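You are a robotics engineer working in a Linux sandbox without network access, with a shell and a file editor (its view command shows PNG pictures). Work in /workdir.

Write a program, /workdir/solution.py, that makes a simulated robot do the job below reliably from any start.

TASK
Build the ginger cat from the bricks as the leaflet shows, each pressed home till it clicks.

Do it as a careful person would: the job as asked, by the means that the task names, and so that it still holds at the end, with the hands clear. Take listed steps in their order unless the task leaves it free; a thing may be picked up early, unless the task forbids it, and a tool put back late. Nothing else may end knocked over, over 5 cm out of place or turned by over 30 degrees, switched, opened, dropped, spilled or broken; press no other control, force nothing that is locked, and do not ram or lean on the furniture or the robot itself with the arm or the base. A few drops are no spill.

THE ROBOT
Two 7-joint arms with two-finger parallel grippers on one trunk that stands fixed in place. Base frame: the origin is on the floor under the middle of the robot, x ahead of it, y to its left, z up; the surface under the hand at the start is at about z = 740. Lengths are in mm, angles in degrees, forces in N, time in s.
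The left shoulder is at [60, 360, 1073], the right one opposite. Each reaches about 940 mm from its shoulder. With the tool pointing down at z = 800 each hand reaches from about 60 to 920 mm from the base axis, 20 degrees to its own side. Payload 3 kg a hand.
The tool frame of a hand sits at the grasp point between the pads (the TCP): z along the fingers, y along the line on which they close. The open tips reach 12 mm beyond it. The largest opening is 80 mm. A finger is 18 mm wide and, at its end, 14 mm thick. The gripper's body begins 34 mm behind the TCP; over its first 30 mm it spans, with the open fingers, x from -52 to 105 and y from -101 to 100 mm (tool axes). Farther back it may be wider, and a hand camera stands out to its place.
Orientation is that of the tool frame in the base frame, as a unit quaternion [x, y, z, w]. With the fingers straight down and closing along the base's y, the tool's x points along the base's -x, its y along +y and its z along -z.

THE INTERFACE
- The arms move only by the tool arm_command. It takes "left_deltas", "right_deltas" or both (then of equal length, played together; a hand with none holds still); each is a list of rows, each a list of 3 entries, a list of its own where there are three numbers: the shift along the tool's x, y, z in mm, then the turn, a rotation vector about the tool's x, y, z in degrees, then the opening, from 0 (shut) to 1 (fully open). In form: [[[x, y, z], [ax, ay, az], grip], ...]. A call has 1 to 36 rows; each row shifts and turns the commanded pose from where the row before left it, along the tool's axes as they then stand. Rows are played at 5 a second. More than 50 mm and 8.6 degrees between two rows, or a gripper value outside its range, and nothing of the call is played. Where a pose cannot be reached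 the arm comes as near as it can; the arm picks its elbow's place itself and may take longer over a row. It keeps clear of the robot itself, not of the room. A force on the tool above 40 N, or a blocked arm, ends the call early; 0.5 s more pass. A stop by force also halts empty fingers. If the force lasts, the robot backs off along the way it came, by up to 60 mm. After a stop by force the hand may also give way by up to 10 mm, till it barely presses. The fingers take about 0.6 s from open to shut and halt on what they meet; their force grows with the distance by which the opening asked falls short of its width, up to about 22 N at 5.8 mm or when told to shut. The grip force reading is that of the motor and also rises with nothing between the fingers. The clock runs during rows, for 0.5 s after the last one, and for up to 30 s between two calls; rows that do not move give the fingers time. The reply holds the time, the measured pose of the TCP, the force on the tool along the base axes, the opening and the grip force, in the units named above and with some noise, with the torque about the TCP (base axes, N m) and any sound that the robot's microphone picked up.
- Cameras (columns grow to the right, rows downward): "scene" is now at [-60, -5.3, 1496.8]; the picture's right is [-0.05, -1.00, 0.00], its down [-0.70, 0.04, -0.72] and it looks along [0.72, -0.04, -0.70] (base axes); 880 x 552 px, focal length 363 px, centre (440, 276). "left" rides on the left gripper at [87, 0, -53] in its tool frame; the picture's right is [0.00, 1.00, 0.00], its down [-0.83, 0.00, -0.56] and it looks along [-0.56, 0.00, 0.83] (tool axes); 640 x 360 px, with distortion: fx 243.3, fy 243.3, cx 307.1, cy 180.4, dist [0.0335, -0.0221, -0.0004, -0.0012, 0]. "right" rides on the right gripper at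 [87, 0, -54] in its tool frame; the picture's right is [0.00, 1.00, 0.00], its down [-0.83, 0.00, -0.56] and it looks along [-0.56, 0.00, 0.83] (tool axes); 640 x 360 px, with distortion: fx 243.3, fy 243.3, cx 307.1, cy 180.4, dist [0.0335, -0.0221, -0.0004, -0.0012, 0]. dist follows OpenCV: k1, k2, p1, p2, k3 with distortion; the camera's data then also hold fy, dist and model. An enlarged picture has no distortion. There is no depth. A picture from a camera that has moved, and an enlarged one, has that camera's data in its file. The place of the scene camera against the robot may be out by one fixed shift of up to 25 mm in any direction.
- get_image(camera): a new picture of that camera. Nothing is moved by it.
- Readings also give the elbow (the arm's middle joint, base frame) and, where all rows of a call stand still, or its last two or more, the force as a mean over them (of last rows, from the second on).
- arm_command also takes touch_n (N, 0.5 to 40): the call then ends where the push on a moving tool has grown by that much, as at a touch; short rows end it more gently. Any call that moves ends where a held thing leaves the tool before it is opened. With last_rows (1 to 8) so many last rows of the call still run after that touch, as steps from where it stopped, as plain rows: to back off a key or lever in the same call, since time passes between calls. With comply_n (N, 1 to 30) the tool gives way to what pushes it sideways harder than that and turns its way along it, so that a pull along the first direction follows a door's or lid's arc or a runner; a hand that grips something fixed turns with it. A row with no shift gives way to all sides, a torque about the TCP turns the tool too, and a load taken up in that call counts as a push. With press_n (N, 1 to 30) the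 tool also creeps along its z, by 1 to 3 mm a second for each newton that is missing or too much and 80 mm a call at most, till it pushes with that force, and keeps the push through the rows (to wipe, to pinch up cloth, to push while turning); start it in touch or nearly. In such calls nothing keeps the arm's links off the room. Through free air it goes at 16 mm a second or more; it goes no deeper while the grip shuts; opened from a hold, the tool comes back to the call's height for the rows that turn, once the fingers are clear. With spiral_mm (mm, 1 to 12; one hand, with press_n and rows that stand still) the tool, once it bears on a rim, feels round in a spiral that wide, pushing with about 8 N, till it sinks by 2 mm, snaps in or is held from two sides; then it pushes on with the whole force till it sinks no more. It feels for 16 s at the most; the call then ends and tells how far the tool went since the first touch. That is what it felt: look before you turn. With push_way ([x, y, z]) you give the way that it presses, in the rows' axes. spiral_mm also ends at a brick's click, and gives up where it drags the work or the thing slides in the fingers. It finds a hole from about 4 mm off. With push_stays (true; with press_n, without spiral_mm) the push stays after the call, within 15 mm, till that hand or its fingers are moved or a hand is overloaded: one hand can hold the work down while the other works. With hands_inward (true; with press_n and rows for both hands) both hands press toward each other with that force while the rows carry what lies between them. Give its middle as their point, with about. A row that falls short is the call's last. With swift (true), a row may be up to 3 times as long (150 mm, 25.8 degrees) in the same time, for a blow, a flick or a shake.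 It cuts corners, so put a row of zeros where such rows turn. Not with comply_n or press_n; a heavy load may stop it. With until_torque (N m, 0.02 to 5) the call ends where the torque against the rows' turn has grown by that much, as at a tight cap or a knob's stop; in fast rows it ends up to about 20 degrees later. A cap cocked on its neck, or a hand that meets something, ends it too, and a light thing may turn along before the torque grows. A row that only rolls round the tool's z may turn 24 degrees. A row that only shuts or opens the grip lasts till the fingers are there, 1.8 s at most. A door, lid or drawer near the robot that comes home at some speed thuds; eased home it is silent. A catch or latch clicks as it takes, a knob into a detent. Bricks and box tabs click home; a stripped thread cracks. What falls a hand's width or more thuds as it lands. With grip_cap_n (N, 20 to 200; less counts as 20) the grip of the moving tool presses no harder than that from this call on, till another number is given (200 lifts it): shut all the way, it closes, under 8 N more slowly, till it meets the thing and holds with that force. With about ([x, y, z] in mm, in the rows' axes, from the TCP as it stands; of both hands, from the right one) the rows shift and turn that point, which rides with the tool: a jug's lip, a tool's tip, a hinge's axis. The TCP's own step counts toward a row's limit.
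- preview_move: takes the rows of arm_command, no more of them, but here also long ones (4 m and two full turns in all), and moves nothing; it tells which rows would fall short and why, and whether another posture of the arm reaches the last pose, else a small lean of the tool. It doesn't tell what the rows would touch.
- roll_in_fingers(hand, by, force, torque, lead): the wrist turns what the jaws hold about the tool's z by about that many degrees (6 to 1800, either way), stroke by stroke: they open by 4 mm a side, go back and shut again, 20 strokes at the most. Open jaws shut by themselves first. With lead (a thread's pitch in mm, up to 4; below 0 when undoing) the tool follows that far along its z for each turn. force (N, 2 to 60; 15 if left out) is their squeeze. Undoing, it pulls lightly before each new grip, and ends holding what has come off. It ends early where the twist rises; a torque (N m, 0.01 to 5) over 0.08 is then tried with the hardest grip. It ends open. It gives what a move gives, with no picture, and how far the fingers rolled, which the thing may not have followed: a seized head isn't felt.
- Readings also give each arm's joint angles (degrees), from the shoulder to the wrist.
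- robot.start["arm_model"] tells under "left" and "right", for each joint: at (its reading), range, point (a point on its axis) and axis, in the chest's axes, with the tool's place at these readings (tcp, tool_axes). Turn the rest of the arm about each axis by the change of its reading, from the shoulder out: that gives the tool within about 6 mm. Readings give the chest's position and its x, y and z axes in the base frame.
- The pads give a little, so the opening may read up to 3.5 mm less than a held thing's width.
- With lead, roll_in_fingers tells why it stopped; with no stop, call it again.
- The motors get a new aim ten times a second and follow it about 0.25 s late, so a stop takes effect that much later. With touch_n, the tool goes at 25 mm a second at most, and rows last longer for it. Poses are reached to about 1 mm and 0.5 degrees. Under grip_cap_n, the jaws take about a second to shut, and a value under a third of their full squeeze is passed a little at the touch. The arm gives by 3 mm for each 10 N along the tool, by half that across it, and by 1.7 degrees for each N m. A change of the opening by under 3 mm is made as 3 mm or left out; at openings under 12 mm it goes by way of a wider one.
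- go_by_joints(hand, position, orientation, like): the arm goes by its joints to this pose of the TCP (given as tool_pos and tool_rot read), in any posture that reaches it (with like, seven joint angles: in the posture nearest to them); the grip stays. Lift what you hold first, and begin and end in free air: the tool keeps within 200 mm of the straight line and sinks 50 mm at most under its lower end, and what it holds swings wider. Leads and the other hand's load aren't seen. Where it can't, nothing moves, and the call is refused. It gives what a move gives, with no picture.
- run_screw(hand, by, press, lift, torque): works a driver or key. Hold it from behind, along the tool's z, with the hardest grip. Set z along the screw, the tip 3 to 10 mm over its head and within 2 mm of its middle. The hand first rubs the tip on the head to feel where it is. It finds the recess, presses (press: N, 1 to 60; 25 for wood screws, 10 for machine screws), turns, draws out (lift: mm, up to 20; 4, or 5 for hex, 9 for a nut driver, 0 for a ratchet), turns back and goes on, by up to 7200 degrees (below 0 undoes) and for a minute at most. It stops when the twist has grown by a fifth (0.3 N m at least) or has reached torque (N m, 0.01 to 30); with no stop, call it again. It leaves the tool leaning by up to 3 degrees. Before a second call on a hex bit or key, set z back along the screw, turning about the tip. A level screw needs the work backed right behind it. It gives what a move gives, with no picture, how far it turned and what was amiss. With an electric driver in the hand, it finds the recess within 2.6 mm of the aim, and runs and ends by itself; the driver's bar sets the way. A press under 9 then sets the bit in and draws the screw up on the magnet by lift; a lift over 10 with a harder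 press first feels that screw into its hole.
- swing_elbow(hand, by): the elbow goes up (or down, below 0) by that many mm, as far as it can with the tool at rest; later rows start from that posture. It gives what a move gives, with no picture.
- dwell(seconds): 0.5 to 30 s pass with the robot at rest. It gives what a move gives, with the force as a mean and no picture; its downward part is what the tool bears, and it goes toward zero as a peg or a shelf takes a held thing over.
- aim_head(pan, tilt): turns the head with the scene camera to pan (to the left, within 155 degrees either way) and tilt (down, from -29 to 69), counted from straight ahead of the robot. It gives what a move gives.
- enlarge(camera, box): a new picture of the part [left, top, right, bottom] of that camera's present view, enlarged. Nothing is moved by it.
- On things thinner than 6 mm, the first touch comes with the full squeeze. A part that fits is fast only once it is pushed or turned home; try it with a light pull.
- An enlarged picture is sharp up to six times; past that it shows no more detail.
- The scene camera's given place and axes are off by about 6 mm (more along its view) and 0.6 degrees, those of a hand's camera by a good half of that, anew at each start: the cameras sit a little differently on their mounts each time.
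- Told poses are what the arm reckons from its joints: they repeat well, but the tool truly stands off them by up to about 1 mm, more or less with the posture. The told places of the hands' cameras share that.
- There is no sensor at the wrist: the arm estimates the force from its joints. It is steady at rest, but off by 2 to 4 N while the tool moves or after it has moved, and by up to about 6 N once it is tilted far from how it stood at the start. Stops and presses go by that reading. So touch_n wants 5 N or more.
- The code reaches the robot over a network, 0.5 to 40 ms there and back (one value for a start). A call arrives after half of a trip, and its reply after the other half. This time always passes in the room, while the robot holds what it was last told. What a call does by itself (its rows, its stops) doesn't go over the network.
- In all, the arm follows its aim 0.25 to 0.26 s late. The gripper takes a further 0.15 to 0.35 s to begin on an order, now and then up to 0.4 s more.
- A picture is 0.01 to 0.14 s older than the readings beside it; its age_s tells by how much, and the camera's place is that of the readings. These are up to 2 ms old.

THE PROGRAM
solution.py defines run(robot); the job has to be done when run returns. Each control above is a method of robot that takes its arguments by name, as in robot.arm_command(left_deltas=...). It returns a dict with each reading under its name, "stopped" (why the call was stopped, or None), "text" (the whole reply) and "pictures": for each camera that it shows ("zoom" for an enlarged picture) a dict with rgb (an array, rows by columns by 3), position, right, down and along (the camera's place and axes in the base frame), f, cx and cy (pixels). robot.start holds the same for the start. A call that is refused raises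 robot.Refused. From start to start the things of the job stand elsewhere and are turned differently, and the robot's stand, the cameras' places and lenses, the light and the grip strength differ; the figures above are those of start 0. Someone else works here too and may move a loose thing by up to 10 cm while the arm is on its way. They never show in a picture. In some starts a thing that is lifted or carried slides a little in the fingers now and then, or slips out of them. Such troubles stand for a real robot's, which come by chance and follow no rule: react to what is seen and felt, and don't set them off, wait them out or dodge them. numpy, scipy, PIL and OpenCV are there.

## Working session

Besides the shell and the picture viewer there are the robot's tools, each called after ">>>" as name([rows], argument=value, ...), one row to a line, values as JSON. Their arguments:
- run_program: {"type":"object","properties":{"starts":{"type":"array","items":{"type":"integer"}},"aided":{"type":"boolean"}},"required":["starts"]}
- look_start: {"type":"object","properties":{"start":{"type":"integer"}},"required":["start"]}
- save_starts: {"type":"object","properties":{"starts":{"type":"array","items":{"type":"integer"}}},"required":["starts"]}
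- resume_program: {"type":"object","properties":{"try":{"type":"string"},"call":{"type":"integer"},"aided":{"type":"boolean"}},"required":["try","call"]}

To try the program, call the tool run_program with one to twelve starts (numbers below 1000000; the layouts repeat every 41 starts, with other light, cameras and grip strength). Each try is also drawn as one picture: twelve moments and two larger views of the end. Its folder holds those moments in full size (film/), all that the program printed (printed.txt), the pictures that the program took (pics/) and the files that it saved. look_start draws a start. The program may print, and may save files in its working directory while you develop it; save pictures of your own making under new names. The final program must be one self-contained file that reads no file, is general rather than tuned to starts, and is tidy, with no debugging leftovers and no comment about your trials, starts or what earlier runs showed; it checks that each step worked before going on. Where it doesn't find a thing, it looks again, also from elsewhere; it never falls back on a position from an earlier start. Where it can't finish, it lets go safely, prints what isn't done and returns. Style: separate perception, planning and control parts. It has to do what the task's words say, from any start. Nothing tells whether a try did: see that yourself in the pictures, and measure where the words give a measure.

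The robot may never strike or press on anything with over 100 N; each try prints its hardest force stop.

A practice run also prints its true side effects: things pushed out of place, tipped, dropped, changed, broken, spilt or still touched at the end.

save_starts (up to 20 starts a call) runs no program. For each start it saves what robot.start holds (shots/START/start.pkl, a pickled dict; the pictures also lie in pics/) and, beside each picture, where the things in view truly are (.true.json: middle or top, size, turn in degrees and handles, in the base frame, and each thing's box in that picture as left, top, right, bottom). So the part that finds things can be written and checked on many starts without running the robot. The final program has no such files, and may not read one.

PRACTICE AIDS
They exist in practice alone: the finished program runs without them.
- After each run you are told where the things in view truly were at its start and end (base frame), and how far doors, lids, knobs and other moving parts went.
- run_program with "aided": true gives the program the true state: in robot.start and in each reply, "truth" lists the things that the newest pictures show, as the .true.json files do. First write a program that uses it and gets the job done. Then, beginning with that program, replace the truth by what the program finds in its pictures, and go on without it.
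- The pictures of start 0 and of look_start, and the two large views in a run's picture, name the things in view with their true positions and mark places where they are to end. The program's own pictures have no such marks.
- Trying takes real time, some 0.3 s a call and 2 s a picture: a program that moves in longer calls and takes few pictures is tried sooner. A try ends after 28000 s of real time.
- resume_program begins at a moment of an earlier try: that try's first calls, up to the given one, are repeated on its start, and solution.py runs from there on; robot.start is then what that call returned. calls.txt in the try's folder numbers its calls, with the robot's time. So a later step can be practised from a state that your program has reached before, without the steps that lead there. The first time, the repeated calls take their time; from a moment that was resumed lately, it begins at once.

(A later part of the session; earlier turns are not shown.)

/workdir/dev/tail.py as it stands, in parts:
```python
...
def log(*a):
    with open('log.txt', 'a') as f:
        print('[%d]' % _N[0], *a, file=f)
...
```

```bash
cd /workdir; cat src/h_control.py src/i_job.py
```

```text
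# ======================================================================================
# Control
# ======================================================================================

TOUCH = 9.0
STIFFNESS = 1.75
OUTWARD_GIVE = 0.3
RUB_DEPTH = 2.4
RUB_RADIUS = 1.6


class Arm:
    """One arm: its readings, the pose that it was last told to take, and its moves."""

    def __init__(self, robot, side):
        self.robot, self.side = robot, side
        self.clicks = self.pops = 0
        self.read(robot.start)
        self.aim, self.plain_joints = self.pose, self.joints
        self.opening = min(self.gap, WIDEST)

    def read(self, reply):
        self.pose = shift(*reply[self.side + "_tool_pos"])
        self.pose[:3, :3] = Rotation.from_quat(reply[self.side + "_tool_rot"]).as_matrix()
        self.force = np.array(reply.get(self.side + "_mean force", reply[self.side + "_force"]))
        self.gap = reply[self.side + "_opening"]
        self.joints = list(reply[self.side + "_joint angles"])
        self.stopped = reply.get("stopped")
        self.clicks += "click" in str(reply.get("heard"))
        self.pops += "pop" in str(reply.get("heard"))

    def rows(self, poses):
        """The argument that takes this arm through these poses, and the aim that it ends with."""
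        rows, aim = [], self.aim
        for pose in poses:
            change = to_vector(inverse(aim) @ pose).round(1)
            rows.append([change[:3].tolist(), change[3:].tolist(), round(self.opening / WIDEST, 2)])
            aim = aim @ from_vector(change)
        return {self.side + "_deltas": rows}, aim

    def reaches(self, goals):
        """Whether the robot's preview lets the arm go through these poses."""
        shares = np.linspace(0, 1, 36 // len(goals) + 1)[1:]
        legs = zip([self.aim] + goals, goals)
        rows, _ = self.rows([pose for start, goal in legs for pose in tool_path(start, goal, self.side, shares)])
        return "fall short" not in self.robot.preview_move(**rows)["text"]

    def play(self, poses, **options):
        """Plays a row for each pose. False if the arm was stopped or fell short on the way."""
        for first in range(0, len(poses), 36):
            rows, aim = self.rows(poses[first:first + 36])
            self.read(self.robot.arm_command(**rows, **options))
            error, load = to_vector(inverse(aim) @ self.pose), np.linalg.norm(self.force)
            if np.linalg.norm(error[:3]) > 5 + load or np.linalg.norm(error[3:]) > 3 + load / 5:
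                self.stopped = self.stopped or "it fell short"
            self.aim = self.pose if self.stopped else aim
            if self.stopped:
                return False
        return True

    def glide(self, goals, stride=40.0, **options):
        """Goes through these poses, each leg begun and ended gently. False if the arm was stopped."""
        poses, start = [], self.aim
        for goal in goals:
            change = tool_numbers(goal, self.side) - tool_numbers(start, self.side)
            count = max(np.linalg.norm(change[:3]) / stride, (abs(change[3]) + np.linalg.norm(change[4:])) / 8)
            if count > 1e-3:
                speeds = np.ones(int(np.ceil(count)) + 1)
                speeds[[0, -1]] = 0.5
                poses += tool_path(start, goal, self.side, np.cumsum(speeds) / speeds.sum())
            start = goal
        far = np.linalg.norm(start[:3, 3] - self.aim[:3, 3]) > 20
        arrived = self.play(poses + [start], **options)
        if arrived and far and not options:
            # The robot's own aim drifts from the sum of the rows; the measured pose shows by how much.
            self.aim = self.aim @ from_vector(0.35 * to_vector(inverse(self.aim) @ self.pose))
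        return arrived

    def move(self, goals, stride=40.0):
        if not self.glide(goals, stride):
            raise Trouble("the {} arm was stopped: {}".format(self.side, self.stopped))

    def untwist(self):
        """Brings the arm back to its plain posture if its upper arm or forearm has rolled over."""
        if max(abs(self.joints[2]), abs(self.joints[4])) > 70:
            quaternion = Rotation.from_matrix(self.aim[:3, :3]).as_quat()
            self.read(self.robot.go_by_joints(hand=self.side, position=self.aim[:3, 3].tolist(),
                                              orientation=quaternion.tolist(), like=self.plain_joints))
            self.aim = self.pose

    def grip(self, opening):
        self.opening = opening
        self.play([self.aim] * 3)

    def pressing(self, pose, depth):
        """The aim that presses straight down at a pose, though the arm gives outward under the load."""
        return shift(*-OUTWARD_GIVE * depth * outward(pose, self.side), -depth) @ pose

    def rub(self, touch):
        """Bears lightly on what it touches at this pose and circles, so that a brick drops over the studs."""
        radii = RUB_RADIUS * np.r_[np.linspace(0, 1, 17), np.linspace(1, 0, 7), 0]
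        angles = np.arange(len(radii)) * np.pi / 4
        centre = self.pressing(touch, RUB_DEPTH)
        down = tool_path(self.aim, shift(z=1) @ touch, self.side, (0.5, 1)) + [self.pressing(touch, 1)]
        circles = [shift(r * np.cos(angle), r * np.sin(angle)) @ centre for r, angle in zip(radii, angles)]
        if not self.play(down + circles):
            raise Trouble("the piece could not be laid on the studs: {}".format(self.stopped))

    def press(self, force, most):
        """Presses down, and harder up to the most if the work sinks, till it clicks. Gives how far it sank."""
        clicks, height, sunk = self.clicks, self.pose[2, 3], 0.0
        depth = height - self.aim[2, 3]
        touch = self.pressing(self.aim, -depth)
        for _ in range(8):
            deeper = sunk + force / STIFFNESS
            depths = *np.linspace(depth, deeper, int(abs(deeper - depth) / 1.5) + 2)[1:], deeper, deeper
            sinking = np.minimum(depths, sunk + 1.5)
            if not self.play([self.pressing(shift(z=-down) @ touch, z - down) for z, down in zip(depths, sinking)]):
                raise Trouble("the press was stopped: {}".format(self.stopped))
            depth, before, sunk = deeper, sunk, height - self.pose[2, 3]
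            stalled = sunk - before < 0.6
            if self.clicks > clicks and (sunk > 2.2 or stalled) or stalled and (sunk < 0.6 or force >= most):
                break
            force = min(force + 5 * stalled, most)
        self.glide([shift(z=-0.3) @ self.pose], stride=6)
        return sunk


# ======================================================================================
# The job
# ======================================================================================

PATIENCE = 20
BEFORE_SEAT = 70.0


class Builder:
    """Carries out the leaflet's steps, and checks each of them."""

    def __init__(self, robot):
        self.errors = Trouble, robot.Refused
        self.table = Table()
        self.arms = {side: Arm(robot, side) for side in SHOULDER}
        self.sight = Sight(robot, self.arms, self.table)
        self.planner = Planner(self.table)
        self.carrying = None
        self.doubts = []

    # ---- moving about

    def way_to(self, side, goal):
        arm, start, load = self.arms[side], self.arms[side].aim, None
        if self.table.base is None:
            return [goal]
        if self.carrying and self.carrying.grasp.side == side:
            start = shift(z=20) @ start
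            load = moved_balls(self.carrying.grasp.hold, piece_balls(self.carrying.piece.kind))
        return [start] + self.planner.way(side, start, goal, round(max(arm.opening, arm.gap)), load)

    def travel(self, side, goal):
        """Goes to a pose over what is in between; if the wrist cannot lean on that way, by an upright pose."""
        arm, stride = self.arms[side], 30 if self.carrying else 40
        way = self.way_to(side, goal)
        if tilt_of(goal @ DOWN) > 5 and not arm.reaches(way):
            arm.move(self.way_to(side, upright_before(goal, side)), stride)
            way = self.way_to(side, goal)
        arm.move(way, stride)

    def park(self, *sides):
        for side in sides:
            rest = tool_pose((470, 520 * OUTWARD[side], TABLE_Z + 260), 0)
            if gap(self.arms[side].aim, rest) > 5:
                self.travel(side, rest)
                self.arms[side].untwist()

    def use(self, side):
        """An arm, with the other one out of its way."""
        self.park("left" if side == "right" else "right")
        return self.arms[side]

    # ---- getting one's bearings

    def find_work(self):
        """Finds the base and the leaflet roughly: with the scene camera, or else with a hand's."""
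        base = leaflet = None
        self.park(*self.arms)
        for name in ("scene", "right", "left"):
            if name in self.arms:
                self.use(name)
                self.travel(name, tool_pose((520, 100 * OUTWARD[name], TABLE_Z + 260), 0) @ turn(y=-15))
            view = self.sight.overview(name)
            fit = find_base(view, 0, 30) if base is None else None
            if fit:
                base = level_pose(*view.on_level(view.project(fit.pose[:3, 3]), TABLE_Z), yaw_of(fit.pose))
            leaflet = leaflet or find_leaflet(view)
            if base is not None and leaflet:
                self.table.base, self.table.leaflet = facing_like(base, turn(z=-90)), shift(x=-25) @ leaflet.pose
                return
        raise Trouble("the base or the leaflet is not in sight")

    def calibrate_hand(self, side, stands, base_doubt):
        """Finds a hand camera's true place by looking at the bare base from several stands."""
        self.use(side)
        sightings = []
        for offset, yaw, pitch in stands:
            self.travel(side, tool_pose(self.table.base[:3, 3] + offset, yaw) @ turn(y=pitch))
            sighting = self.sight.sight_base(side, 12 if sightings else 40, 10)
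            if sighting:
                sightings.append(sighting)
                correction, base, misfit = solve_camera(sightings, (3.5, 0.4), self.table.base, base_doubt)
                if side == "right":
                    self.table.base, self.sight.corrections[side] = base, correction
        if len(sightings) < 3 or misfit > 0.8:
            raise Trouble("the base was not seen alike from all stands")
        self.sight.corrections[side] = correction

    def get_bearings(self):
        table, sight = self.table, self.sight
        self.find_work()
        self.calibrate_hand("right", [((-60, 0, 130), 0, 0), ((-50, 0, 115), 0, 25), ((-50, 0, 115), -50, 0),
                                      ((-40, -20, 115), 90, 20), ((-50, -20, 115), 150, 0)], 50)
        self.calibrate_hand("left", [((-110, 110, 130), yaw, 0) for yaw in (0, -50, -110)], 1.5)
        self.park("left")
        sighting = sight.sight_base("scene", 60, 30)
        if not sighting:
            raise Trouble("the scene camera does not see the base")
        sight.corrections["scene"] = solve_camera([sighting], (15, 0.6), table.base, 0.1)[0]
        sight.survey()
        self.planner.mark_out_ground()
        self.search()

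    # ---- finding pieces

    def seek(self, place):
        """Looks round a place with a hand's camera, from up to three sides, till no piece is missing."""
        place = np.r_[place[:2], TABLE_Z]
        for side, stand in self.planner.stands(place):
            self.use(side).opening = WIDEST
            self.travel(side, stand)
            self.sight.look_for_missing(side, place)
            if not self.table.missing():
                break

    def search(self):
        """Goes over the table with the hands' cameras while pieces are missing."""
        for place in self.planner.search_places():
            if self.table.missing():
                self.seek(place)

    def come_over(self, piece, grasp):
        """Brings the hand over a piece, and gives the piece as it lies now."""
        self.use(grasp.side).opening = max(grasp.opening, 28)
        self.travel(grasp.side, grasp.tool @ shift(z=-APPROACH))
        seen = self.sight.look_at_piece(grasp.side, piece)
        if seen is None:
            raise Trouble("the {} is no longer there".format(piece.kind), piece.pose[:3, 3])
        return seen

    # ---- taking, carrying and pushing

    def back_out(self, arm, opening):
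        arm.grip(opening)
        self.carrying = None
        arm.move([arm.aim @ shift(z=-APPROACH)], stride=20)

    def give_up_grasp(self, move, reason):
        self.back_out(self.arms[move.grasp.side], move.grasp.opening)
        self.table.pieces.remove(move.piece)
        raise Trouble("{} the {}".format(reason, move.piece.kind), move.piece.pose[:3, 3])

    def reach(self, move):
        """Brings the fingers down to a piece, ready to stop at a touch."""
        grasp, arm = move.grasp, self.use(move.grasp.side)
        arm.opening = grasp.opening
        self.travel(grasp.side, grasp.tool @ shift(z=-36))
        if not arm.glide([grasp.tool], stride=5, touch_n=TOUCH):
            self.give_up_grasp(move, "the fingers met something by")
        return arm

    def take(self, move):
        arm = self.reach(move)
        arm.grip(0)
        if not 2 * move.piece.kind.half.min() - 4 < arm.gap < move.grasp.width + 2:
            self.give_up_grasp(move, "the fingers missed")
        self.table.pieces.remove(move.piece)
        self.carrying = move

    def set_down(self, move):
        arm, kind, goal = self.arms[move.grasp.side], move.piece.kind, move.end @ move.grasp.hold
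        self.travel(arm.side, shift(z=32) @ move.end)
        arm.glide([move.end], stride=5, touch_n=TOUCH - 3)
        self.back_out(arm, move.grasp.opening)
        if move.piece.standing:
            self.table.note([settled(kind, goal)])
        else:
            self.seek(goal[:3, 3])

    def carry(self, move):
        self.take(move)
        self.set_down(move)

    def push(self, move):
        arm = self.reach(move)
        travel = move.end[:3, 3] - move.grasp.tool[:3, 3]
        self.table.pieces.remove(move.piece)
        arm.glide([move.end], stride=5, touch_n=TOUCH)
        clear = shift(*-4 * travel / np.linalg.norm(travel)) @ arm.aim
        arm.move([clear, clear @ shift(z=-APPROACH)], stride=20)
        if not move.piece.standing:
            self.sight.follow_base(arm.side)
        self.seek(move.piece.pose[:3, 3] + travel)

    # ---- building

    def over_seat(self, step, hold, rise, aside=0.0, before=0.0):
        """The tool's pose with the piece over its seat: aside from its neighbour, before it toward the robot."""
        return self.table.base @ shift(-aside * step.beside, -before, rise) @ step.seat @ inverse(hold)

    def checked(self, step, hold):
        """The hold, if the fingers can still set the piece on its seat."""
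        if abs(2 * step.kind.half[1] - 0.5 - self.arms["right"].gap) > 3 or not fingers_have_room(step, hold):
            raise Trouble("the {} has slid too far in the fingers".format(step.kind))
        return hold

    def come_to_seat(self, step, hold):
        rise = max(12, 40 - step.seat[2, 3])
        self.travel("right", self.over_seat(step, hold, rise, 3, BEFORE_SEAT))
        hold = self.checked(step, self.sight.look_at_seat(step, hold))
        self.arms["right"].move([self.over_seat(step, hold, up, 3) for up in (rise, 12)], stride=14)
        return self.checked(step, self.sight.look_at_seat(step, hold))

    def seat(self, step, hold):
        """Works the held piece on to its studs. True if it clicked there."""
        arm, (force, most) = self.arms["right"], press_forces(step)
        for attempt in range(6):
            clicks = arm.clicks
            arm.rub(self.over_seat(step, hold, STUD_HEIGHT))
            sunk = arm.press(min(force + 3 * attempt, most), most)
            clicked = arm.clicks > clicks
            if clicked and sunk > 1.5:
                return True
            try:
                hold = self.sight.look_at_seat(step, hold)
            except Trouble:
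                if clicked or sunk > 1.5:
                    return clicked
                raise
            rise = arm.pose[2, 3] - self.over_seat(step, hold, 0)[2, 3]
            if rise < 2:
                return clicked
            hold = self.checked(step, touched_hold(hold, rise))
            arm.move([shift(z=2.5) @ arm.aim, self.over_seat(step, hold, STUD_HEIGHT + 2.5)], stride=4)
        arm.move([self.over_seat(step, hold, 12, 2)], stride=4)
        raise Trouble("the {} does not go on its studs".format(step.kind))

    def press_on_top(self, step):
        """Presses a piece that is on its studs with the shut fingers. True if it clicked."""
        arm, clicks = self.arms["right"], self.arms["right"].clicks
        top, (_, most) = self.table.base @ step.seat @ fingertips_on(step), press_forces(step)
        arm.opening = 0
        arm.move([shift(z=up) @ top for up in (30, 6)], stride=10)
        arm.glide([top], stride=2, touch_n=5)
        arm.press(most, most)
        arm.opening = 44
        arm.move([shift(z=30) @ top], stride=10)
        return arm.clicks > clicks

    def check_home(self, step, clicked):
        """Looks at a piece that was let go on its studs, and presses it again if it is not home."""
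        if clicked and not self.sight.stands_proud(step):
            return
        clicked = self.press_on_top(step) or clicked
        if not clicked or self.sight.stands_proud(step):
            self.doubts.append("the {} of step {} may not be home".format(step.kind, step.number))

    def add(self, move):
        step, arm = STEPS[self.table.built], self.arms["right"]
        self.take(move)
        clicked = self.seat(step, self.come_to_seat(step, move.grasp.hold))
        self.table.built += 1
        self.carrying = None
        arm.grip(move.grasp.width + 12)
        arm.glide([shift(z=45) @ arm.aim], stride=15)
        self.check_home(step, clicked)

    def advance(self):
        """Makes one move, after a close look at the piece that it is about."""
        move = self.planner.next_move()
        try:
            move = self.planner.move_for(self.come_over(move.piece, move.grasp))
            if move:
                {"add": self.add, "carry": self.carry, "push": self.push}[move.action](move)
        except Trouble:
            self.planner.failed.append(move.grasp.tool)
            raise

    # ---- troubles

    def empty_hand(self):
        """Sets down a piece that is still held. Gives the place where it was lost, if it was."""
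        move, arm = self.carrying, self.arms[self.carrying.grasp.side]
        arm.grip(0)
        piece = Piece(move.piece.kind, arm.pose @ move.grasp.hold)
        if arm.gap > 5:
            self.carrying = back = Move("put back", piece, move.grasp, move.grasp.tool)
            grasps = [] if move.action == back.action else [replace(move.grasp, tool=arm.pose)]
            self.set_down(self.planner.set_down(piece, grasps) or back)
            return None
        self.back_out(arm, move.grasp.opening)
        return piece.pose[:3, 3]

    def recover(self, place):
        """Empties the hand, and brings what is known of the table up to date."""
        if self.carrying:
            place = self.empty_hand()
        if place is not None:
            self.seek(place)
        if place is None or self.table.missing():
            self.park(*self.arms)
            self.sight.follow_base("scene")
            self.sight.survey()
            self.search()

    def build(self):
        """Goes on while there is progress. Gives the last trouble, if the cat was not finished."""
        trouble, pending, idle = None, False, 0
        while self.table.built < len(STEPS) and idle < PATIENCE:
            built = self.table.built
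            try:
                if self.planner.ground is None:
                    idle += PATIENCE // 4
                    self.get_bearings()
                    idle = 0
                elif pending:
                    self.recover(getattr(trouble, "place", None))
                else:
                    self.advance()
                pending = False
            except self.errors as error:
                trouble, pending = error, True
            idle = 0 if self.table.built > built else idle + 1
        return trouble

    def finish(self):
        """Lets go of what is held, and takes both hands away from the work."""
        for _ in range(3):
            try:
                if self.carrying:
                    self.empty_hand()
                self.park(*self.arms)
                return
            except self.errors:
                continue


def run(robot):
    builder = Builder(robot)
    trouble = builder.build()
    builder.finish()
    left = STEPS[builder.table.built:]
    if builder.arms["right"].clicks - builder.arms["right"].pops < builder.table.built:
        builder.doubts.append("not every joint was heard to click and to stay so")
    for doubt in builder.doubts:
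        print("Not sure:", doubt)
    if left:
        print("Not done: {} pieces, from the {} of step {} on; {}.".format(len(left), left[0].kind, left[0].number, trouble))
    else:
        print("The cat is built.")
```

```bash
cd /workdir; cat dev/tail.py dev/state.py dev/sum.sh dev/x8.py dev/show.py dev/viz.py; sed -n 1,60p runs/022_start2/log.txt | cut -c1-400
```

```text
# ---- development logging (not in the final program)
import time as _time, pickle as _pickle, traceback as _tb, os as _os
np.set_printoptions(precision=2, suppress=True, linewidth=220)
_LOG = []
_N = [0]
def log(*a):
    with open('log.txt', 'a') as f:
        print('[%d]' % _N[0], *a, file=f)
class _Spy:
    def __init__(s, robot):
        s._r = robot; s.start = robot.start; s.Refused = robot.Refused; s.last = robot.start
    def __getattr__(s, name):
        fn = getattr(s._r, name)
        def call(**kw):
            try: r = fn(**kw)
            except s.Refused as e:
                log('REFUSED', name, e); raise
            _N[0] += 1; s.last = r
            if name == 'arm_command':
                h = 'left' if 'left_deltas' in kw else 'right'
                T = shift(*r[h + '_tool_pos']); T[:3, :3] = Rotation.from_quat(r[h + '_tool_rot']).as_matrix()
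                log('   cmd', h[0], len(kw[h + '_deltas']), 't%.0f' % r['clock'], tool_numbers(T, h), 'F', r.get(h + '_mean force', r[h + '_force']), 'o', r[h + '_opening'], r[h + '_grip_force'],
                    {k: v for k, v in kw.items() if 'deltas' not in k} or '', r.get('stopped') or '', r.get('heard') or '', 'J', [round(x) for x in r[h + '_joint angles']])
            return r
        return call
def _fmt(x):
    if isinstance(x, np.ndarray) and x.shape == (4, 4): return str(np.r_[x[:3, 3], yaw_of(x), x[2, :2] * 57.3])
    if isinstance(x, Piece): return '<%s %s %.2f>' % (x.kind, _fmt(x.pose), x.support)
    if isinstance(x, Fit): return '<fit %s sup %.2f shown %.2f>' % (_fmt(x.pose), x.support, x.shown)
    if isinstance(x, Step): return 'step%d %s' % (STEPS.index(x), x.kind)
    if isinstance(x, Grasp): return '<grasp %s %s open %s cost %.1f>' % (x.side, tool_numbers(x.tool, x.side), x.opening, x.cost)
    if isinstance(x, Move): return '<%s %s %s end %s>' % (x.action, _fmt(x.piece), _fmt(x.grasp), None if x.end is None else tool_numbers(x.end, x.grasp.side))
    if isinstance(x, (list, tuple)): return '[' + ', '.join(map(_fmt, x)) + ']'
    if isinstance(x, View): return 'view'
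    return str(x)
def _trace(cls, *names, result=False):
    for name in names:
        def make(fn, name):
            def w(self, *a, **k):
                if not result: log(name, *map(_fmt, a))
                r = fn(self, *a, **k)
                if result: log(' ', name, '->', _fmt(r))
                return r
            return w
        if hasattr(cls, name): setattr(cls, name, make(getattr(cls, name), name))
_trace(Builder, 'add', 'carry', 'set_down', 'push', 'seek', 'recover', 'empty_hand', 'press_on_top', 'seat')
_trace(Sight, 'look_at_piece', 'stands_proud', 'read_stray', result=True)
_trace(Arm, 'press', 'reaches', result=True)
_read_hold = Sight.read_hold
def _rh(view, kind, hold):
    r = _read_hold(view, kind, hold); log('  read_hold', 'slid', to_vector(inverse(hold) @ r.pose), 'sup %.2f shown %.2f' % (r.support, r.shown)); return r
Sight.read_hold = staticmethod(_rh)
_follow = Sight.follow_base
def _fb(self, name):
    b = self.table.base; _follow(self, name); log('  follow_base', name, to_vector(inverse(b) @ self.table.base))
Sight.follow_base = _fb
_seat = Sight.look_at_seat
def _look_at_seat(self, step, hold):
    b = self.table.base
    hold = _seat(self, step, hold)
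    with open('seats.pkl', 'ab') as f: _pickle.dump(dict(n=_N[0], step=STEPS.index(step), hold=hold, base=self.table.base), f)
    log('  seat hold', _fmt(hold), 'base moved', to_vector(inverse(b) @ self.table.base), 'rel', to_vector(inverse(self.table.base @ step.seat) @ self.arms['right'].pose @ hold))
    return hold
Sight.look_at_seat = _look_at_seat
_solve = solve_camera
def solve_camera(*a):
    r = _solve(*a); log('  camera', len(a[0]), to_vector(r[0]), _fmt(r[1]), '%.2f' % r[2]); return r
_survey = Sight.survey
def _surv(self):
    _survey(self); log('survey', len(self.table.pieces), 'leaflet', _fmt(self.table.leaflet), '\n    ' + '\n    '.join(map(_fmt, self.table.pieces)))
Sight.survey = _surv
_enl = Sight.enlarge
def _enlarge(self, name, pixels):
    v = _enl(self, name, pixels)
    with open('views.pkl', 'ab') as f:
        _pickle.dump(dict(n=_N[0], name=name, corr=self.corrections[name], tool=v.tool, gap=self.arms[name].gap if name in self.arms else 0, base=self.table.base, built=self.table.built,
                          leaflet=self.table.leaflet, pieces=[(KINDS.index(p.kind), p.pose) for p in self.table.pieces]), f)
    return v
Sight.enlarge = _enlarge
_Trouble_init = Trouble.__init__
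def _ti(self, *a):
    _Trouble_init(self, *a); log('TROUBLE', *a)
Trouble.__init__ = _ti
import io as _io, base64 as _b64, zlib as _zlib
class _P(_pickle.Pickler):
    def persistent_id(s, o):
        if isinstance(o, _Spy): return 'robot'
        if isinstance(o, type) and o.__name__ == 'Refused': return 'Refused'
        if isinstance(o, type) and globals().get(o.__name__) is o and o.__name__ not in ('Rotation', 'ConvexHull'): return o.__name__
def checkpoint(builder, label, **extra):
    b = _io.BytesIO(); _P(b).dump((builder, extra))
    with open('states.pkl', 'ab') as f: _pickle.dump((_N[0], label, _zlib.compress(b.getvalue())), f)
    log('CHECKPOINT', label)
def _restore(blob, robot):
    class U(_pickle.Unpickler):
        def persistent_load(s, i): return robot if i == 'robot' else robot.Refused if i == 'Refused' else globals()[i]
    return U(_io.BytesIO(_zlib.decompress(blob))).load()
_advance = Builder.advance
def _adv(self):
    checkpoint(self, 'advance %d' % self.table.built); return _advance(self)
Builder.advance = _adv
_STATE = None
def _entry(builder, **extra):
    t = builder.build(); builder.finish(); print('built', builder.table.built, builder.doubts, t)
_run = run
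def run(robot):
    try:
        if _STATE:
            _N[0] = _STATE[0]; builder, extra = _restore(_b64.b64decode(_STATE[1]), _Spy(robot)); _entry(builder, **extra)
        else: _run(_Spy(robot))
    except Exception as e:
        log(_tb.format_exc()); print('EXC', repr(e))
_play = Arm.play
def _pl(self, poses, **o):
    r = _play(self, poses, **o); e = to_vector(inverse(poses[-1]) @ self.pose)
    log('      err', self.pose[:3, 3] - poses[-1][:3, 3], e[3:]); return r
Arm.play = _pl
#!/usr/bin/env python3
import sys,pickle,glob,base64
d=glob.glob(f'/workdir/runs/{sys.argv[1]}*')[0]; S=[]
with open(d+'/states.pkl','rb') as f:
    while True:
        try: S.append(pickle.load(f))
        except EOFError: break
if len(sys.argv)<3: print(d,[(n,l) for n,l,_ in S])
else:
    n,l,b=[s for s in S if str(s[0])==sys.argv[2] or s[1]==sys.argv[2]][0]
    open('/workdir/dev/S.py','w').write(f'\n_STATE = ({n}, {base64.b64encode(b)!r})\n'); print(d.split('/')[-1],n,l)
#!/bin/bash
# compact view of a run's log
d=$(ls -d /workdir/runs/$1* | head -1)
awk '/      err/{next} / seat step/{p=1; f=""; next} /cmd/{ if(p){ match($0,/F \[[^]]*\]/); s=substr($0,RSTART+3,RLENGTH-4); n=split(s,a,","); match($0,/\[ *[0-9.]+ +[-0-9.]+ +[0-9.]+/); split(substr($0,RSTART+1,RLENGTH-1),b," "); f=f sprintf(" %.0f@%s",a[3],b[3]); if($0~/click/) f=f "*"; } else if ($0~/stop|click|thud/) print; next} {if(p){print "      forces" f; p=0}} /CHECK|camera|^    </{next} {print}' $d/log.txt | sed -E 's/ +/ /g; s/ J \[.*//' | cut -c1-${2:-190}

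def _entry(b, **extra):
    r = b.sight.robot
    def truth(tag):
        t = r.get_image(camera='right').get('truth')
        log(tag, t)
    truth('T0')
    arm = b.arms['right']
    arm.move([shift(z=30) @ arm.aim])
    for i in (9, 10, 9):
        print(i, b.press_on_top(STEPS[i]))
        arm.move([shift(z=25) @ arm.aim])
        truth('T%d' % i)
import sys; sys.path.insert(0,'/workdir/dev')
from viz import *
V=views(sys.argv[1]); ims=[]
for n in sys.argv[2:]:
    im=getview(V[int(n)]).rgb.astype(np.uint8); im=cv2.resize(im,(427,240),interpolation=cv2.INTER_AREA)
    cv2.putText(im,n,(5,20),0,0.6,(255,255,0),2); ims.append(im)
save(ims,3)
import cv2, numpy as np, pickle
from lib import *
np.set_printoptions(precision=2, suppress=True, linewidth=200)
def draw(view, items, z=2):
    im=cv2.resize(view.rgb.astype(np.uint8),None,fx=z,fy=z,interpolation=cv2.INTER_CUBIC)
    for model,pose,*label in items:
        F=EdgeFitter(view,model,pose)
        for u in view.project(apply(pose,model.points[F.index])):
            cv2.circle(im,tuple(np.round(((u+0.5)*z-0.5)*16).astype(int)),12,(0,255,255),-1,cv2.LINE_AA,4)
        if label:
            u=view.project(pose[:3,3])*z; cv2.putText(im,label[0],(int(u[0])-40,int(u[1])+30),0,0.45,(0,0,255),1,cv2.LINE_AA)
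    return im
def save(ims,cols,path='/tmp/m.png'):
    h=max(i.shape[0] for i in ims); w=max(i.shape[1] for i in ims)
    W=np.zeros((h*((len(ims)+cols-1)//cols),w*cols,3),np.uint8)
    for k,i in enumerate(ims): W[k//cols*h:k//cols*h+i.shape[0],k%cols*w:k%cols*w+i.shape[1]]=i
    cv2.imwrite(path,W[...,::-1])
def load(i): return pickle.load(open(f'/workdir/data/{i}.pkl','rb'))
import json
from PIL import Image
def loadpic(stem):
    p=json.load(open(stem+'.json')); p['rgb']=np.array(Image.open(stem+'.png').convert('RGB')); return p
def tool_pose(r,h):
    P=shift(*r[h+'_tool_pos']); P[:3,:3]=Rotation.from_quat(r[h+'_tool_rot']).as_matrix(); return P
def wire(im,view,solids,z=2,col=(255,0,255)):
    for s in solids:
        for a,b,_,_ in s.edges():
            u=((view.project(np.array([a,b]))+0.5)*z-0.5).clip(-5000,5000)
            cv2.line(im,tuple(np.round(u[0]).astype(int)),tuple(np.round(u[1]).astype(int)),col,1,cv2.LINE_AA)
    return im

def cat_corners(pose,count): return [k.bounds.moved(pose@s).corners for k,s in cat_parts(count)]
import glob
def views(run):
    d=glob.glob(f'/workdir/runs/{run}*')[0]; recs=[]
    with open(d+'/views.pkl','rb') as f:
        while True:
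            try: recs.append(pickle.load(f))
            except EOFError: break
    files=sorted(glob.glob(d+'/pics/*zoom.png'),key=lambda p:int(p.split('/')[-1].split('_')[0]))
    out={}
    for r,f in zip(recs,files):
        r['stem']=f[:-4]; out[r['n']]=r
    return out
def getview(r):
    v=View(loadpic(r['stem']),r['corr']); v.tool=r['tool']
    if v.tool is not None: v.blockers=[s.moved(v.tool) for s in finger_solids(r['gap'])]
    return v
[282] T0 [{'name': 'green base plate', 'centre': [740.0, -87.0, 745.0], 'size': [160.0, 96.0, 11.0], 'yaw': -86.0, 'tilt': 0, 'foot_top_z': [740.0, 751.0]}, {'name': 'white two-by-two brick', 'centre': [738.0, -55.0, 758.0], 'size': [32.0, 32.0, 23.0], 'yaw': 94.0, 'tilt': 0, 'foot_top_z': [746.0, 770.0]}, {'name': 'white two-by-two brick', 'centre': [742.0, -119.0, 816.0], 'size': [32.0, 32.0, 23
[283]    cmd r 3 t521 [736.3  -30.7  916.6   93.81   0.25  -0.07] F [0.1, 1.4, 0.4] o 43.0 0.1    J [-3, 57, 46, 70, -40, 69, -50]
[283]       err [-0.38  0.03  0.11] [-0.16  0.05 -0.04]
[283] press_on_top step9 orange 2x2 tile
[284]    cmd r 12 t524 [739.6  -70.3  848.1   93.81  -0.32  -0.17] F [-1.1, 0.7, 2.6] o 0.0 14.7    J [-6, 59, 43, 75, -42, 62, -51]
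[284]       err [ 0.49  0.42 -0.34] [ 0.09  0.24 -0.1 ]
[285]    cmd r 5 t526 [739.   -70.7  843.1   93.73  -0.32  -0.17] F [-1.2, 0.8, 2.2] o 0.0 14.7 {'touch_n': 5}   J [-6, 59, 43, 76, -42, 61, -51]
[285]       err [-0.11  0.02  0.66] [ 0.09  0.24 -0.01]
[286]    cmd r 12 t529 [739.   -70.6  842.1   93.81   0.19  -0.8 ] F [0.88, 2.05, 22.77] o 0.0 15.1   click J [-6, 59, 43, 76, -42, 60, -51]
[286]       err [ 3.34  1.63 13.63] [ 0.8  -0.23 -0.08]
[287]    cmd r 3 t530 [739.   -70.6  842.1   93.73   0.19  -0.8 ] F [-0.01, 1.49, 24.58] o 0.0 15.0    J [-6, 59, 43, 76, -42, 60, -51]
[287]       err [ 3.34  1.63 14.63] [ 0.8  -0.23  0.  ]
[288]    cmd r 5 t531 [738.9  -70.7  842.5   93.81   0.19  -0.8 ] F [-1.0, 0.7, 3.0] o 0.0 14.6    J [-6, 59, 43, 76, -42, 60, -51]
[288]       err [-0.1 -0.1  0.7] [ 0.   -0.   -0.08]
[288]   press -> 1.0
[289]    cmd r 6 t533 [739.5  -71.1  872.3   93.81   0.26  -0.4 ] F [-1.8, 0.0, -0.5] o 44.1 0.1    J [-8, 57, 45, 76, -42, 63, -51]
[289]       err [ 0.39 -0.38 -0.14] [ 0.35 -0.32 -0.1 ]
[290]    cmd r 3 t534 [739.3  -71.   897.9   93.81   0.33  -0.31] F [-0.8, 1.4, 0.7] o 44.1 0.0    J [-8, 55, 46, 76, -41, 65, -52]
[290]       err [ 0.02 -0.16  0.51] [ 0.18 -0.3  -0.05]
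[291] T9 [{'name': 'green base plate', 'centre': [740.0, -87.0, 745.0], 'size': [160.0, 96.0, 11.0], 'yaw': -86.0, 'tilt': 0, 'foot_top_z': [740.0, 751.0]}, {'name': 'white two-by-two brick', 'centre': [738.0, -55.0, 758.0], 'size': [32.0, 32.0, 23.0], 'yaw': 94.0, 'tilt': 0, 'foot_top_z': [746.0, 770.0]}, {'name': 'white two-by-two brick', 'centre': [742.0, -119.0, 816.0], 'size': [32.0, 32.0, 23
[291] press_on_top step10 white 2x4 brick
[292]    cmd r 11 t537 [ 741.7  -118.1   871.7    93.89   -0.25    0.07] F [-0.9, -0.6, 0.7] o 0.0 16.8    J [-12, 55, 44, 81, -41, 62, -54]
[292]       err [-0.5   0.48 -0.21] [-0.15  0.15 -0.17]
[293]    cmd r 5 t538 [ 742.6  -118.3   866.     93.89   -0.25    0.07] F [-1.0, 0.3, 0.4] o 0.0 16.8 {'touch_n': 5}   J [-12, 55, 44, 80, -41, 61, -54]
[293]       err [0.4  0.28 0.09] [-0.15  0.15 -0.17]
[294]    cmd r 12 t541 [ 742.   -118.8   865.5    93.89    0.1    -0.56] F [2.33, 1.69, 21.93] o 0.0 17.1    J [-13, 55, 44, 81, -41, 60, -54]
[294]       err [ 3.47  1.09 14.13] [ 0.49 -0.2  -0.14]
[295]    cmd r 5 t543 [ 742.5  -119.7   865.5    93.81    0.01   -0.32] F [-1.1, -0.4, 0.9] o 0.0 16.5    J [-13, 55, 45, 81, -42, 61, -54]
[295]       err [ 0.5 -0.9  0.3] [-0.25  0.07  0.08]
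[295]   press -> 0.5
[296]    cmd r 6 t545 [ 742.2  -118.4   896.1    93.89   -0.41    0.23] F [-1.6, 0.9, 1.4] o 43.9 0.0    J [-13, 53, 46, 80, -40, 64, -54]
[296]       err [0.   0.18 0.19] [-0.32  0.3  -0.17]
[297]    cmd r 3 t546 [ 742.8  -118.4   921.     93.89   -0.33    0.15] F [-1.1, 0.1, 1.8] o 43.9 0.0    J [-13, 51, 47, 80, -39, 66, -55]
[297]       err [0.62 0.14 0.04] [-0.13  0.09 -0.09]
[298] T10 [{'name': 'green base plate', 'centre': [740.0, -88.0, 745.0], 'size': [160.0, 96.0, 11.0], 'yaw': -86.0, 'tilt': 0, 'foot_top_z': [740.0, 751.0]}, {'name': 'white two-by-two brick', 'centre': [738.0, -56.0, 758.0], 'size': [32.0, 32.0, 23.0], 'yaw': 94.0, 'tilt': 0, 'foot_top_z': [746.0, 770.0]}, {'name': 'white two-by-two brick', 'centre': [742.0, -120.0, 816.0], 'size': [32.0, 32.0, 2
[298] press_on_top step9 orange 2x2 tile
[299]    cmd r 13 t549 [739.2  -71.4  848.1   93.49   0.08  -0.08] F [-0.7, 0.3, 0.6] o 0.0 15.0    J [-7, 60, 44, 76, -43, 62, -50]
[299]       err [ 0.09 -0.68 -0.34] [ 0.02 -0.17  0.23]
[300]    cmd r 5 t550 [739.4  -71.1  842.4   93.49   0.08  -0.08] F [-0.5, -0.4, 1.3] o 0.0 14.6 {'touch_n': 5}   J [-7, 60, 44, 76, -43, 61, -50]
[300]       err [ 0.29 -0.38 -0.04] [ 0.02 -0.17  0.23]
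[301]    cmd r 12 t553 [739.2  -71.1  842.    93.4    0.43  -0.88] F [3.15, -1.0, 23.25] o 0.0 14.7    J [-7, 60, 44, 76, -44, 60, -50]
[301]       err [ 3.67  1.18 14.23] [ 0.86 -0.49  0.34]
[302]    cmd r 5 t555 [739.3  -71.1  842.3   93.4    0.26  -0.56] F [-0.8, -0.4, 1.5] o 0.0 15.0    J [-7, 60, 44, 76, -43, 60, -50]
[302]       err [0.1 0.  0.6] [-0.33  0.15 -0.  ]
[302]   press -> 0.39999999999997726
[303]    cmd r 6 t557 [739.6  -70.9  872.5   93.4   -0.16  -0.17] F [-0.3, 0.2, 0.8] o 44.1 0.0    J [-7, 57, 44, 76, -42, 64, -51]
[303]       err [ 0.49 -0.18  0.06] [0.1  0.07 0.31]
[304]    cmd r 3 t558 [739.6  -70.6  897.5   93.4   -0.16  -0.17] F [-0.3, 1.3, 0.5] o 44.1 0.0    J [-7, 55, 45, 75, -40, 66, -52]
[304]       err [0.29 0.16 0.05] [0.08 0.04 0.22]
[305] T9 [{'name': 'green base plate', 'centre': [740.0, -88.0, 745.0], 'size': [160.0, 96.0, 11.0], 'yaw': -86.0, 'tilt': 0, 'foot_top_z': [740.0, 751.0]}, {'name': 'white two-by-two brick', 'centre': [738.0, -56.0, 758.0], 'size': [32.0, 32.0, 23.0], 'yaw': 94.0, 'tilt': 0, 'foot_top_z': [746.0, 770.0]}, {'name': 'white two-by-two brick', 'centre': [742.0, -120.0, 816.0], 'size': [32.0, 32.0, 23
```

```bash
cd /workdir; python3 - <<'E'
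import re,ast
L=[l for l in open('runs/022_start2/log.txt') if re.match(r'\[\d+\] T\d',l)]
T=[ast.literal_eval(l.split(' ',2)[2]) for l in L]
for t in T[:2]:
    print('---')
    for o in t:
        if abs(o['centre'][0]-740)<30 and abs(o['centre'][1]+87)<90: print(o['name'],o['centre'],o['yaw'],o['tilt'],o['foot_top_z'], {k:v for k,v in o.items() if k not in('name','centre','yaw','tilt','foot_top_z','size','box')})
E
grep -n "pop" runs/*/log.txt | cut -c1-260
```

```text
---
green base plate [740.0, -87.0, 745.0] -86.0 0 [740.0, 751.0] {}
white two-by-two brick [738.0, -55.0, 758.0] 94.0 0 [746.0, 770.0] {}
white two-by-two brick [742.0, -119.0, 816.0] 4.0 0 [804.0, 828.0] {}
orange two-by-two brick [738.0, -55.0, 777.0] -86.0 0 [766.0, 789.0] {}
orange two-by-two brick [742.0, -119.0, 777.0] 4.0 0 [766.0, 789.0] {}
orange two-by-six brick [740.0, -87.0, 797.0] 94.0 0 [785.0, 808.0] {}
orange two-by-three brick [738.0, -47.0, 816.0] -86.0 0 [804.0, 827.0] {}
brown two-by-two brick [740.0, -87.0, 816.0] -86.0 0 [804.0, 828.0] {}
white two-by-two brick [742.0, -119.0, 758.0] 94.0 0 [746.0, 770.0] {}
orange two-by-two building tile [739.0, -71.0, 827.0] 94.0 1 [823.0, 830.0] {}
red two-by-two building plate [742.0, -119.0, 829.0] -86.0 0 [823.0, 834.0] {}
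brown one-by-two brick [737.0, -31.0, 835.0] 3.0 0 [823.0, 847.0] {}
white two-by-four brick [742.0, -119.0, 841.0] -86.0 0 [830.0, 853.0] {}
---
green base plate [740.0, -87.0, 745.0] -86.0 0 [740.0, 751.0] {}
white two-by-two brick [738.0, -55.0, 758.0] 94.0 0 [746.0, 770.0] {}
white two-by-two brick [742.0, -119.0, 816.0] 4.0 0 [804.0, 828.0] {}
orange two-by-two brick [738.0, -55.0, 777.0] -86.0 0 [766.0, 789.0] {}
orange two-by-two brick [742.0, -119.0, 777.0] 4.0 0 [766.0, 789.0] {}
orange two-by-six brick [740.0, -87.0, 797.0] 94.0 0 [785.0, 808.0] {}
orange two-by-three brick [738.0, -47.0, 816.0] -86.0 0 [804.0, 827.0] {}
brown two-by-two brick [740.0, -87.0, 816.0] -86.0 0 [804.0, 827.0] {}
white two-by-two brick [742.0, -119.0, 758.0] 94.0 0 [746.0, 770.0] {}
orange two-by-two building tile [739.0, -71.0, 827.0] 94.0 0 [823.0, 830.0] {}
red two-by-two building plate [742.0, -119.0, 829.0] -86.0 0 [823.0, 834.0] {}
brown one-by-two brick [737.0, -31.0, 835.0] 4.0 0 [823.0, 847.0] {}
white two-by-four brick [742.0, -119.0, 841.0] -86.0 0 [830.0, 853.0] {}
runs/018_start2/log.txt:879:[411]    cmd r 8 t811 [ 743.7  -136.7   871.3    94.94    0.89    0.12] F [0.69, 0.29, 14.7] o 31.0 20.9   pop
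runs/021_start2/log.txt:567:[271]    cmd r 28 t504 [737.   -30.9  846.    93.65   0.41  -0.23] F [-0.3, 1.4, 4.9] o 31.0 20.8   pop J [-2, 62, 43, 70, -42, 63, -50]
```

```bash
cd /workdir; grep -n "" runs/021_start2/log.txt | sed -n '/seat step11/,+24p' | grep -v "      err" | cut -c1-260; ls runs/021_start2; cat runs/021_start2/printed.txt; grep -n "pop" runs/021_start2/calls.txt | cut -c1-400
```

```text
566:[270] seat step11 brown 1x2 brick [-0.91 -0.04 18.51  0.03 -0.45  0.1 ]
567:[271]    cmd r 28 t504 [737.   -30.9  846.    93.65   0.41  -0.23] F [-0.3, 1.4, 4.9] o 31.0 20.8   pop J [-2, 62, 43, 70, -42, 63, -50]
569:[272]    cmd r 5 t506 [737.2  -30.8  845.9   93.81   0.41  -0.23] F [-2.06, 0.35, 10.14] o 31.0 21.0    J [-2, 62, 43, 70, -42, 63, -50]
571:[273]    cmd r 3 t507 [737.2  -30.8  846.    93.73   0.25  -0.07] F [0.1, 0.5, 2.2] o 31.0 21.2    J [-1, 62, 43, 70, -42, 63, -50]
573:[273]   press -> 0.10000000000002274
574:[274]   read_hold slid [ 0.41 -0.39  0.21  0.07 -0.12  0.01] sup 0.79 shown 0.64
575:[274]   seat hold [-0.51  0.35 18.29  0.02 -0.57  0.03] base moved [-0.   -0.42  0.27  0.03 -0.04 -0.05] rel [ 0.36 -0.59  3.57 -0.07 -0.18  0.04]
576:[275]    cmd r 5 t508 [737.9  -29.8  848.5   93.73   0.25  -0.07] F [0.2, 0.3, 2.4] o 31.0 20.9    J [-1, 62, 43, 70, -42, 64, -50]
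578:[276]    cmd r 28 t514 [737.   -30.4  844.7   93.81   0.25  -0.23] F [-0.8, 1.1, 3.9] o 31.0 21.3    J [-1, 62, 43, 70, -42, 63, -50]
580:[277]    cmd r 6 t516 [736.6  -30.8  841.9   93.81   0.33  -0.31] F [0.82, 1.63, 6.57] o 31.0 21.1   click J [-1, 62, 42, 70, -42, 63, -50]
582:[278]    cmd r 3 t517 [736.7  -30.7  841.9   93.73   0.25  -0.07] F [-0.2, 0.5, 2.0] o 31.0 21.2    J [-1, 62, 42, 70, -42, 63, -50]
584:[278]   press -> 2.800000000000068
585:[279]    cmd r 3 t519 [736.7  -30.7  841.9   93.73   0.25  -0.07] F [-0.27, 0.39, 1.45] o 43.0 0.0    J [-1, 62, 42, 70, -42, 63, -50]
587:[280]    cmd r 5 t520 [736.7  -30.7  886.3   93.73   0.25  -0.07] F [-0.7, 0.7, 0.6] o 43.0 0.1    J [-3, 59, 46, 70, -42, 67, -50]
589:[281]   stands_proud -> False
590:[281] CHECKPOINT advance 12
calls.txt
film
film.png
log.txt
pics
printed.txt
seats.pkl
solution.py
states.pkl
views.pkl
Not sure: not every joint was heard to click and to stay so
The cat is built.
```

```bash
cd /workdir; for r in 021_start2 021_start4 021_start6 020_start0 019_start2 018_start2; do echo == $r; dev/sum.sh $r 250 | grep -A2 -E "^\[[0-9]+\] add|forces" | grep -E "add|forces" | sed -E 's/^\[[0-9]+\] add <add <([a-z]+ [0-9x]+ [a-z]+).*/\1/' | tr '\n' ' ' | sed -E 's/ (white|orange|brown|red|green)/\n\1/g' | sed -n '7,18p' | cut -c1-170; done
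```

```text
== 021_start2
brown 2x2 brick  forces 4@826.4 9@823.4* 2@823.4
orange 2x3 brick  forces 5@825.6 12@822.4* 6@822.4
red 2x2 plate  forces 5@840. 10@837.* 3@837.1
orange 2x2 tile  forces 5@839.9 11@839.2 11@838.8 14@836.9* 2@836.9
white 2x4 brick  forces 5@851.8 14@851.4 2@851.3
brown 1x2 brick  forces 5@846. 10@845.9 2@846.
orange 2x2 brick  forces 4@870.7 10@868.2 14@867.6* 1@867.7
orange 1x2 brick  forces 4@864.2 6@862.4 7@861.3* 2@861.3
green 1x2 brick  forces 3@870.6 6@868.* 1@868.
green 1x2 brick  forces 1@870.6 6@869. 6@867.5* 1@867.5
white 1x2 brick  forces 4@883.5 6@880.9 10@880.5* 2@880.5
orange 2x4 plate  forces 4@885.1 22@884.4 20@881.9* 2@882.
== 021_start4
white 2x2 brick  forces 3@825.9 9@822.6* 4@822.6
brown 2x2 brick  forces 1@825.8 8@822.6* 0@822.6
orange 2x3 brick  forces 2@826.3 7@823.4* 1@823.4
red 2x2 plate  forces 3@840. 10@836.7* 1@836.8
orange 2x2 tile  forces 3@839.5 10@836.9 16@836.7* 1@836.7
white 2x4 brick  forces 3@851.2 11@849.4 13@848.* 4@848.1
brown 1x2 brick  forces 1@846.5 8@846.4 1@846.4
orange 2x2 brick  forces 2@870.9 9@868.3 13@867.7* 2@867.8
orange 1x2 brick  forces 3@864.1 6@861.7 9@861.* 4@861.1
green 1x2 brick  forces 0@871.3 5@870.1 7@868.3* 2@868.3
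green 1x2 brick  forces 4@870.3 7@867.8 10@867.3* 2@867.4
white 1x2 brick  forces 4@883.6 4@880.9 8@880.6* 1@880.7
== 021_start6
brown 2x2 brick  forces 4@826.3 8@823.1* 2@823.1
orange 2x3 brick  forces 1@825.8 8@822.7* 1@822.7
red 2x2 plate  forces 4@840. 12@837.5 14@836.7* 2@836.7
orange 2x2 tile  forces 2@839.8 8@837.2 12@836.6 14@836.5* 3@836.5
white 2x4 brick  forces 3@851.2 9@848.1* 1@848.1
brown 1x2 brick  forces -2@844.8 1@843.6 2@842.8 3@841.8* -2@841.9
orange 2x2 brick  forces 3@870.3 7@867.9 11@867.2* -0@867.3
orange 1x2 brick  forces 3@864.6 5@862.2 8@861.7* 3@861.7
green 1x2 brick  forces 2@870.5 5@868.2 8@867.8 11@867.7* 0@867.7
green 1x2 brick  forces -2@871.4 4@869.3 5@867.8* -0@867.9
white 1x2 brick  forces 2@884.3 4@881.4* -0@881.4
orange 2x4 plate  forces 3@884.9 19@881.3* 1@881.5
== 020_start0
== 019_start2
== 018_start2
white 2x2 brick  forces 4@825.4 12@822.6* 3@822.6
brown 2x2 brick  forces 4@826. 12@823.1* 3@823.1
orange 2x3 brick  forces 3@826.5 10@823.3* 1@823.3
red 2x2 plate  forces 4@839.7 12@836.4* 4@836.4
orange 2x2 tile  forces 3@839.8 12@836.5* 4@836.5
white 2x4 brick  forces 4@851.8 12@848.7* 2@848.7
brown 1x2 brick  forces 4@845.2 6@842.1* 2@842.1
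orange 2x2 brick  forces 5@871.8 17@871.7 4@871.8
orange 1x2 brick  forces 0@864.5 6@861.2* 2@861.2
green 1x2 brick  forces 4@870.8 6@867.8* 4@867.8
green 1x2 brick  forces 4@871.8 12@871.7 1@871.8
green 1x2 brick  forces 6@871.8 12@871.8 2@871.9
```

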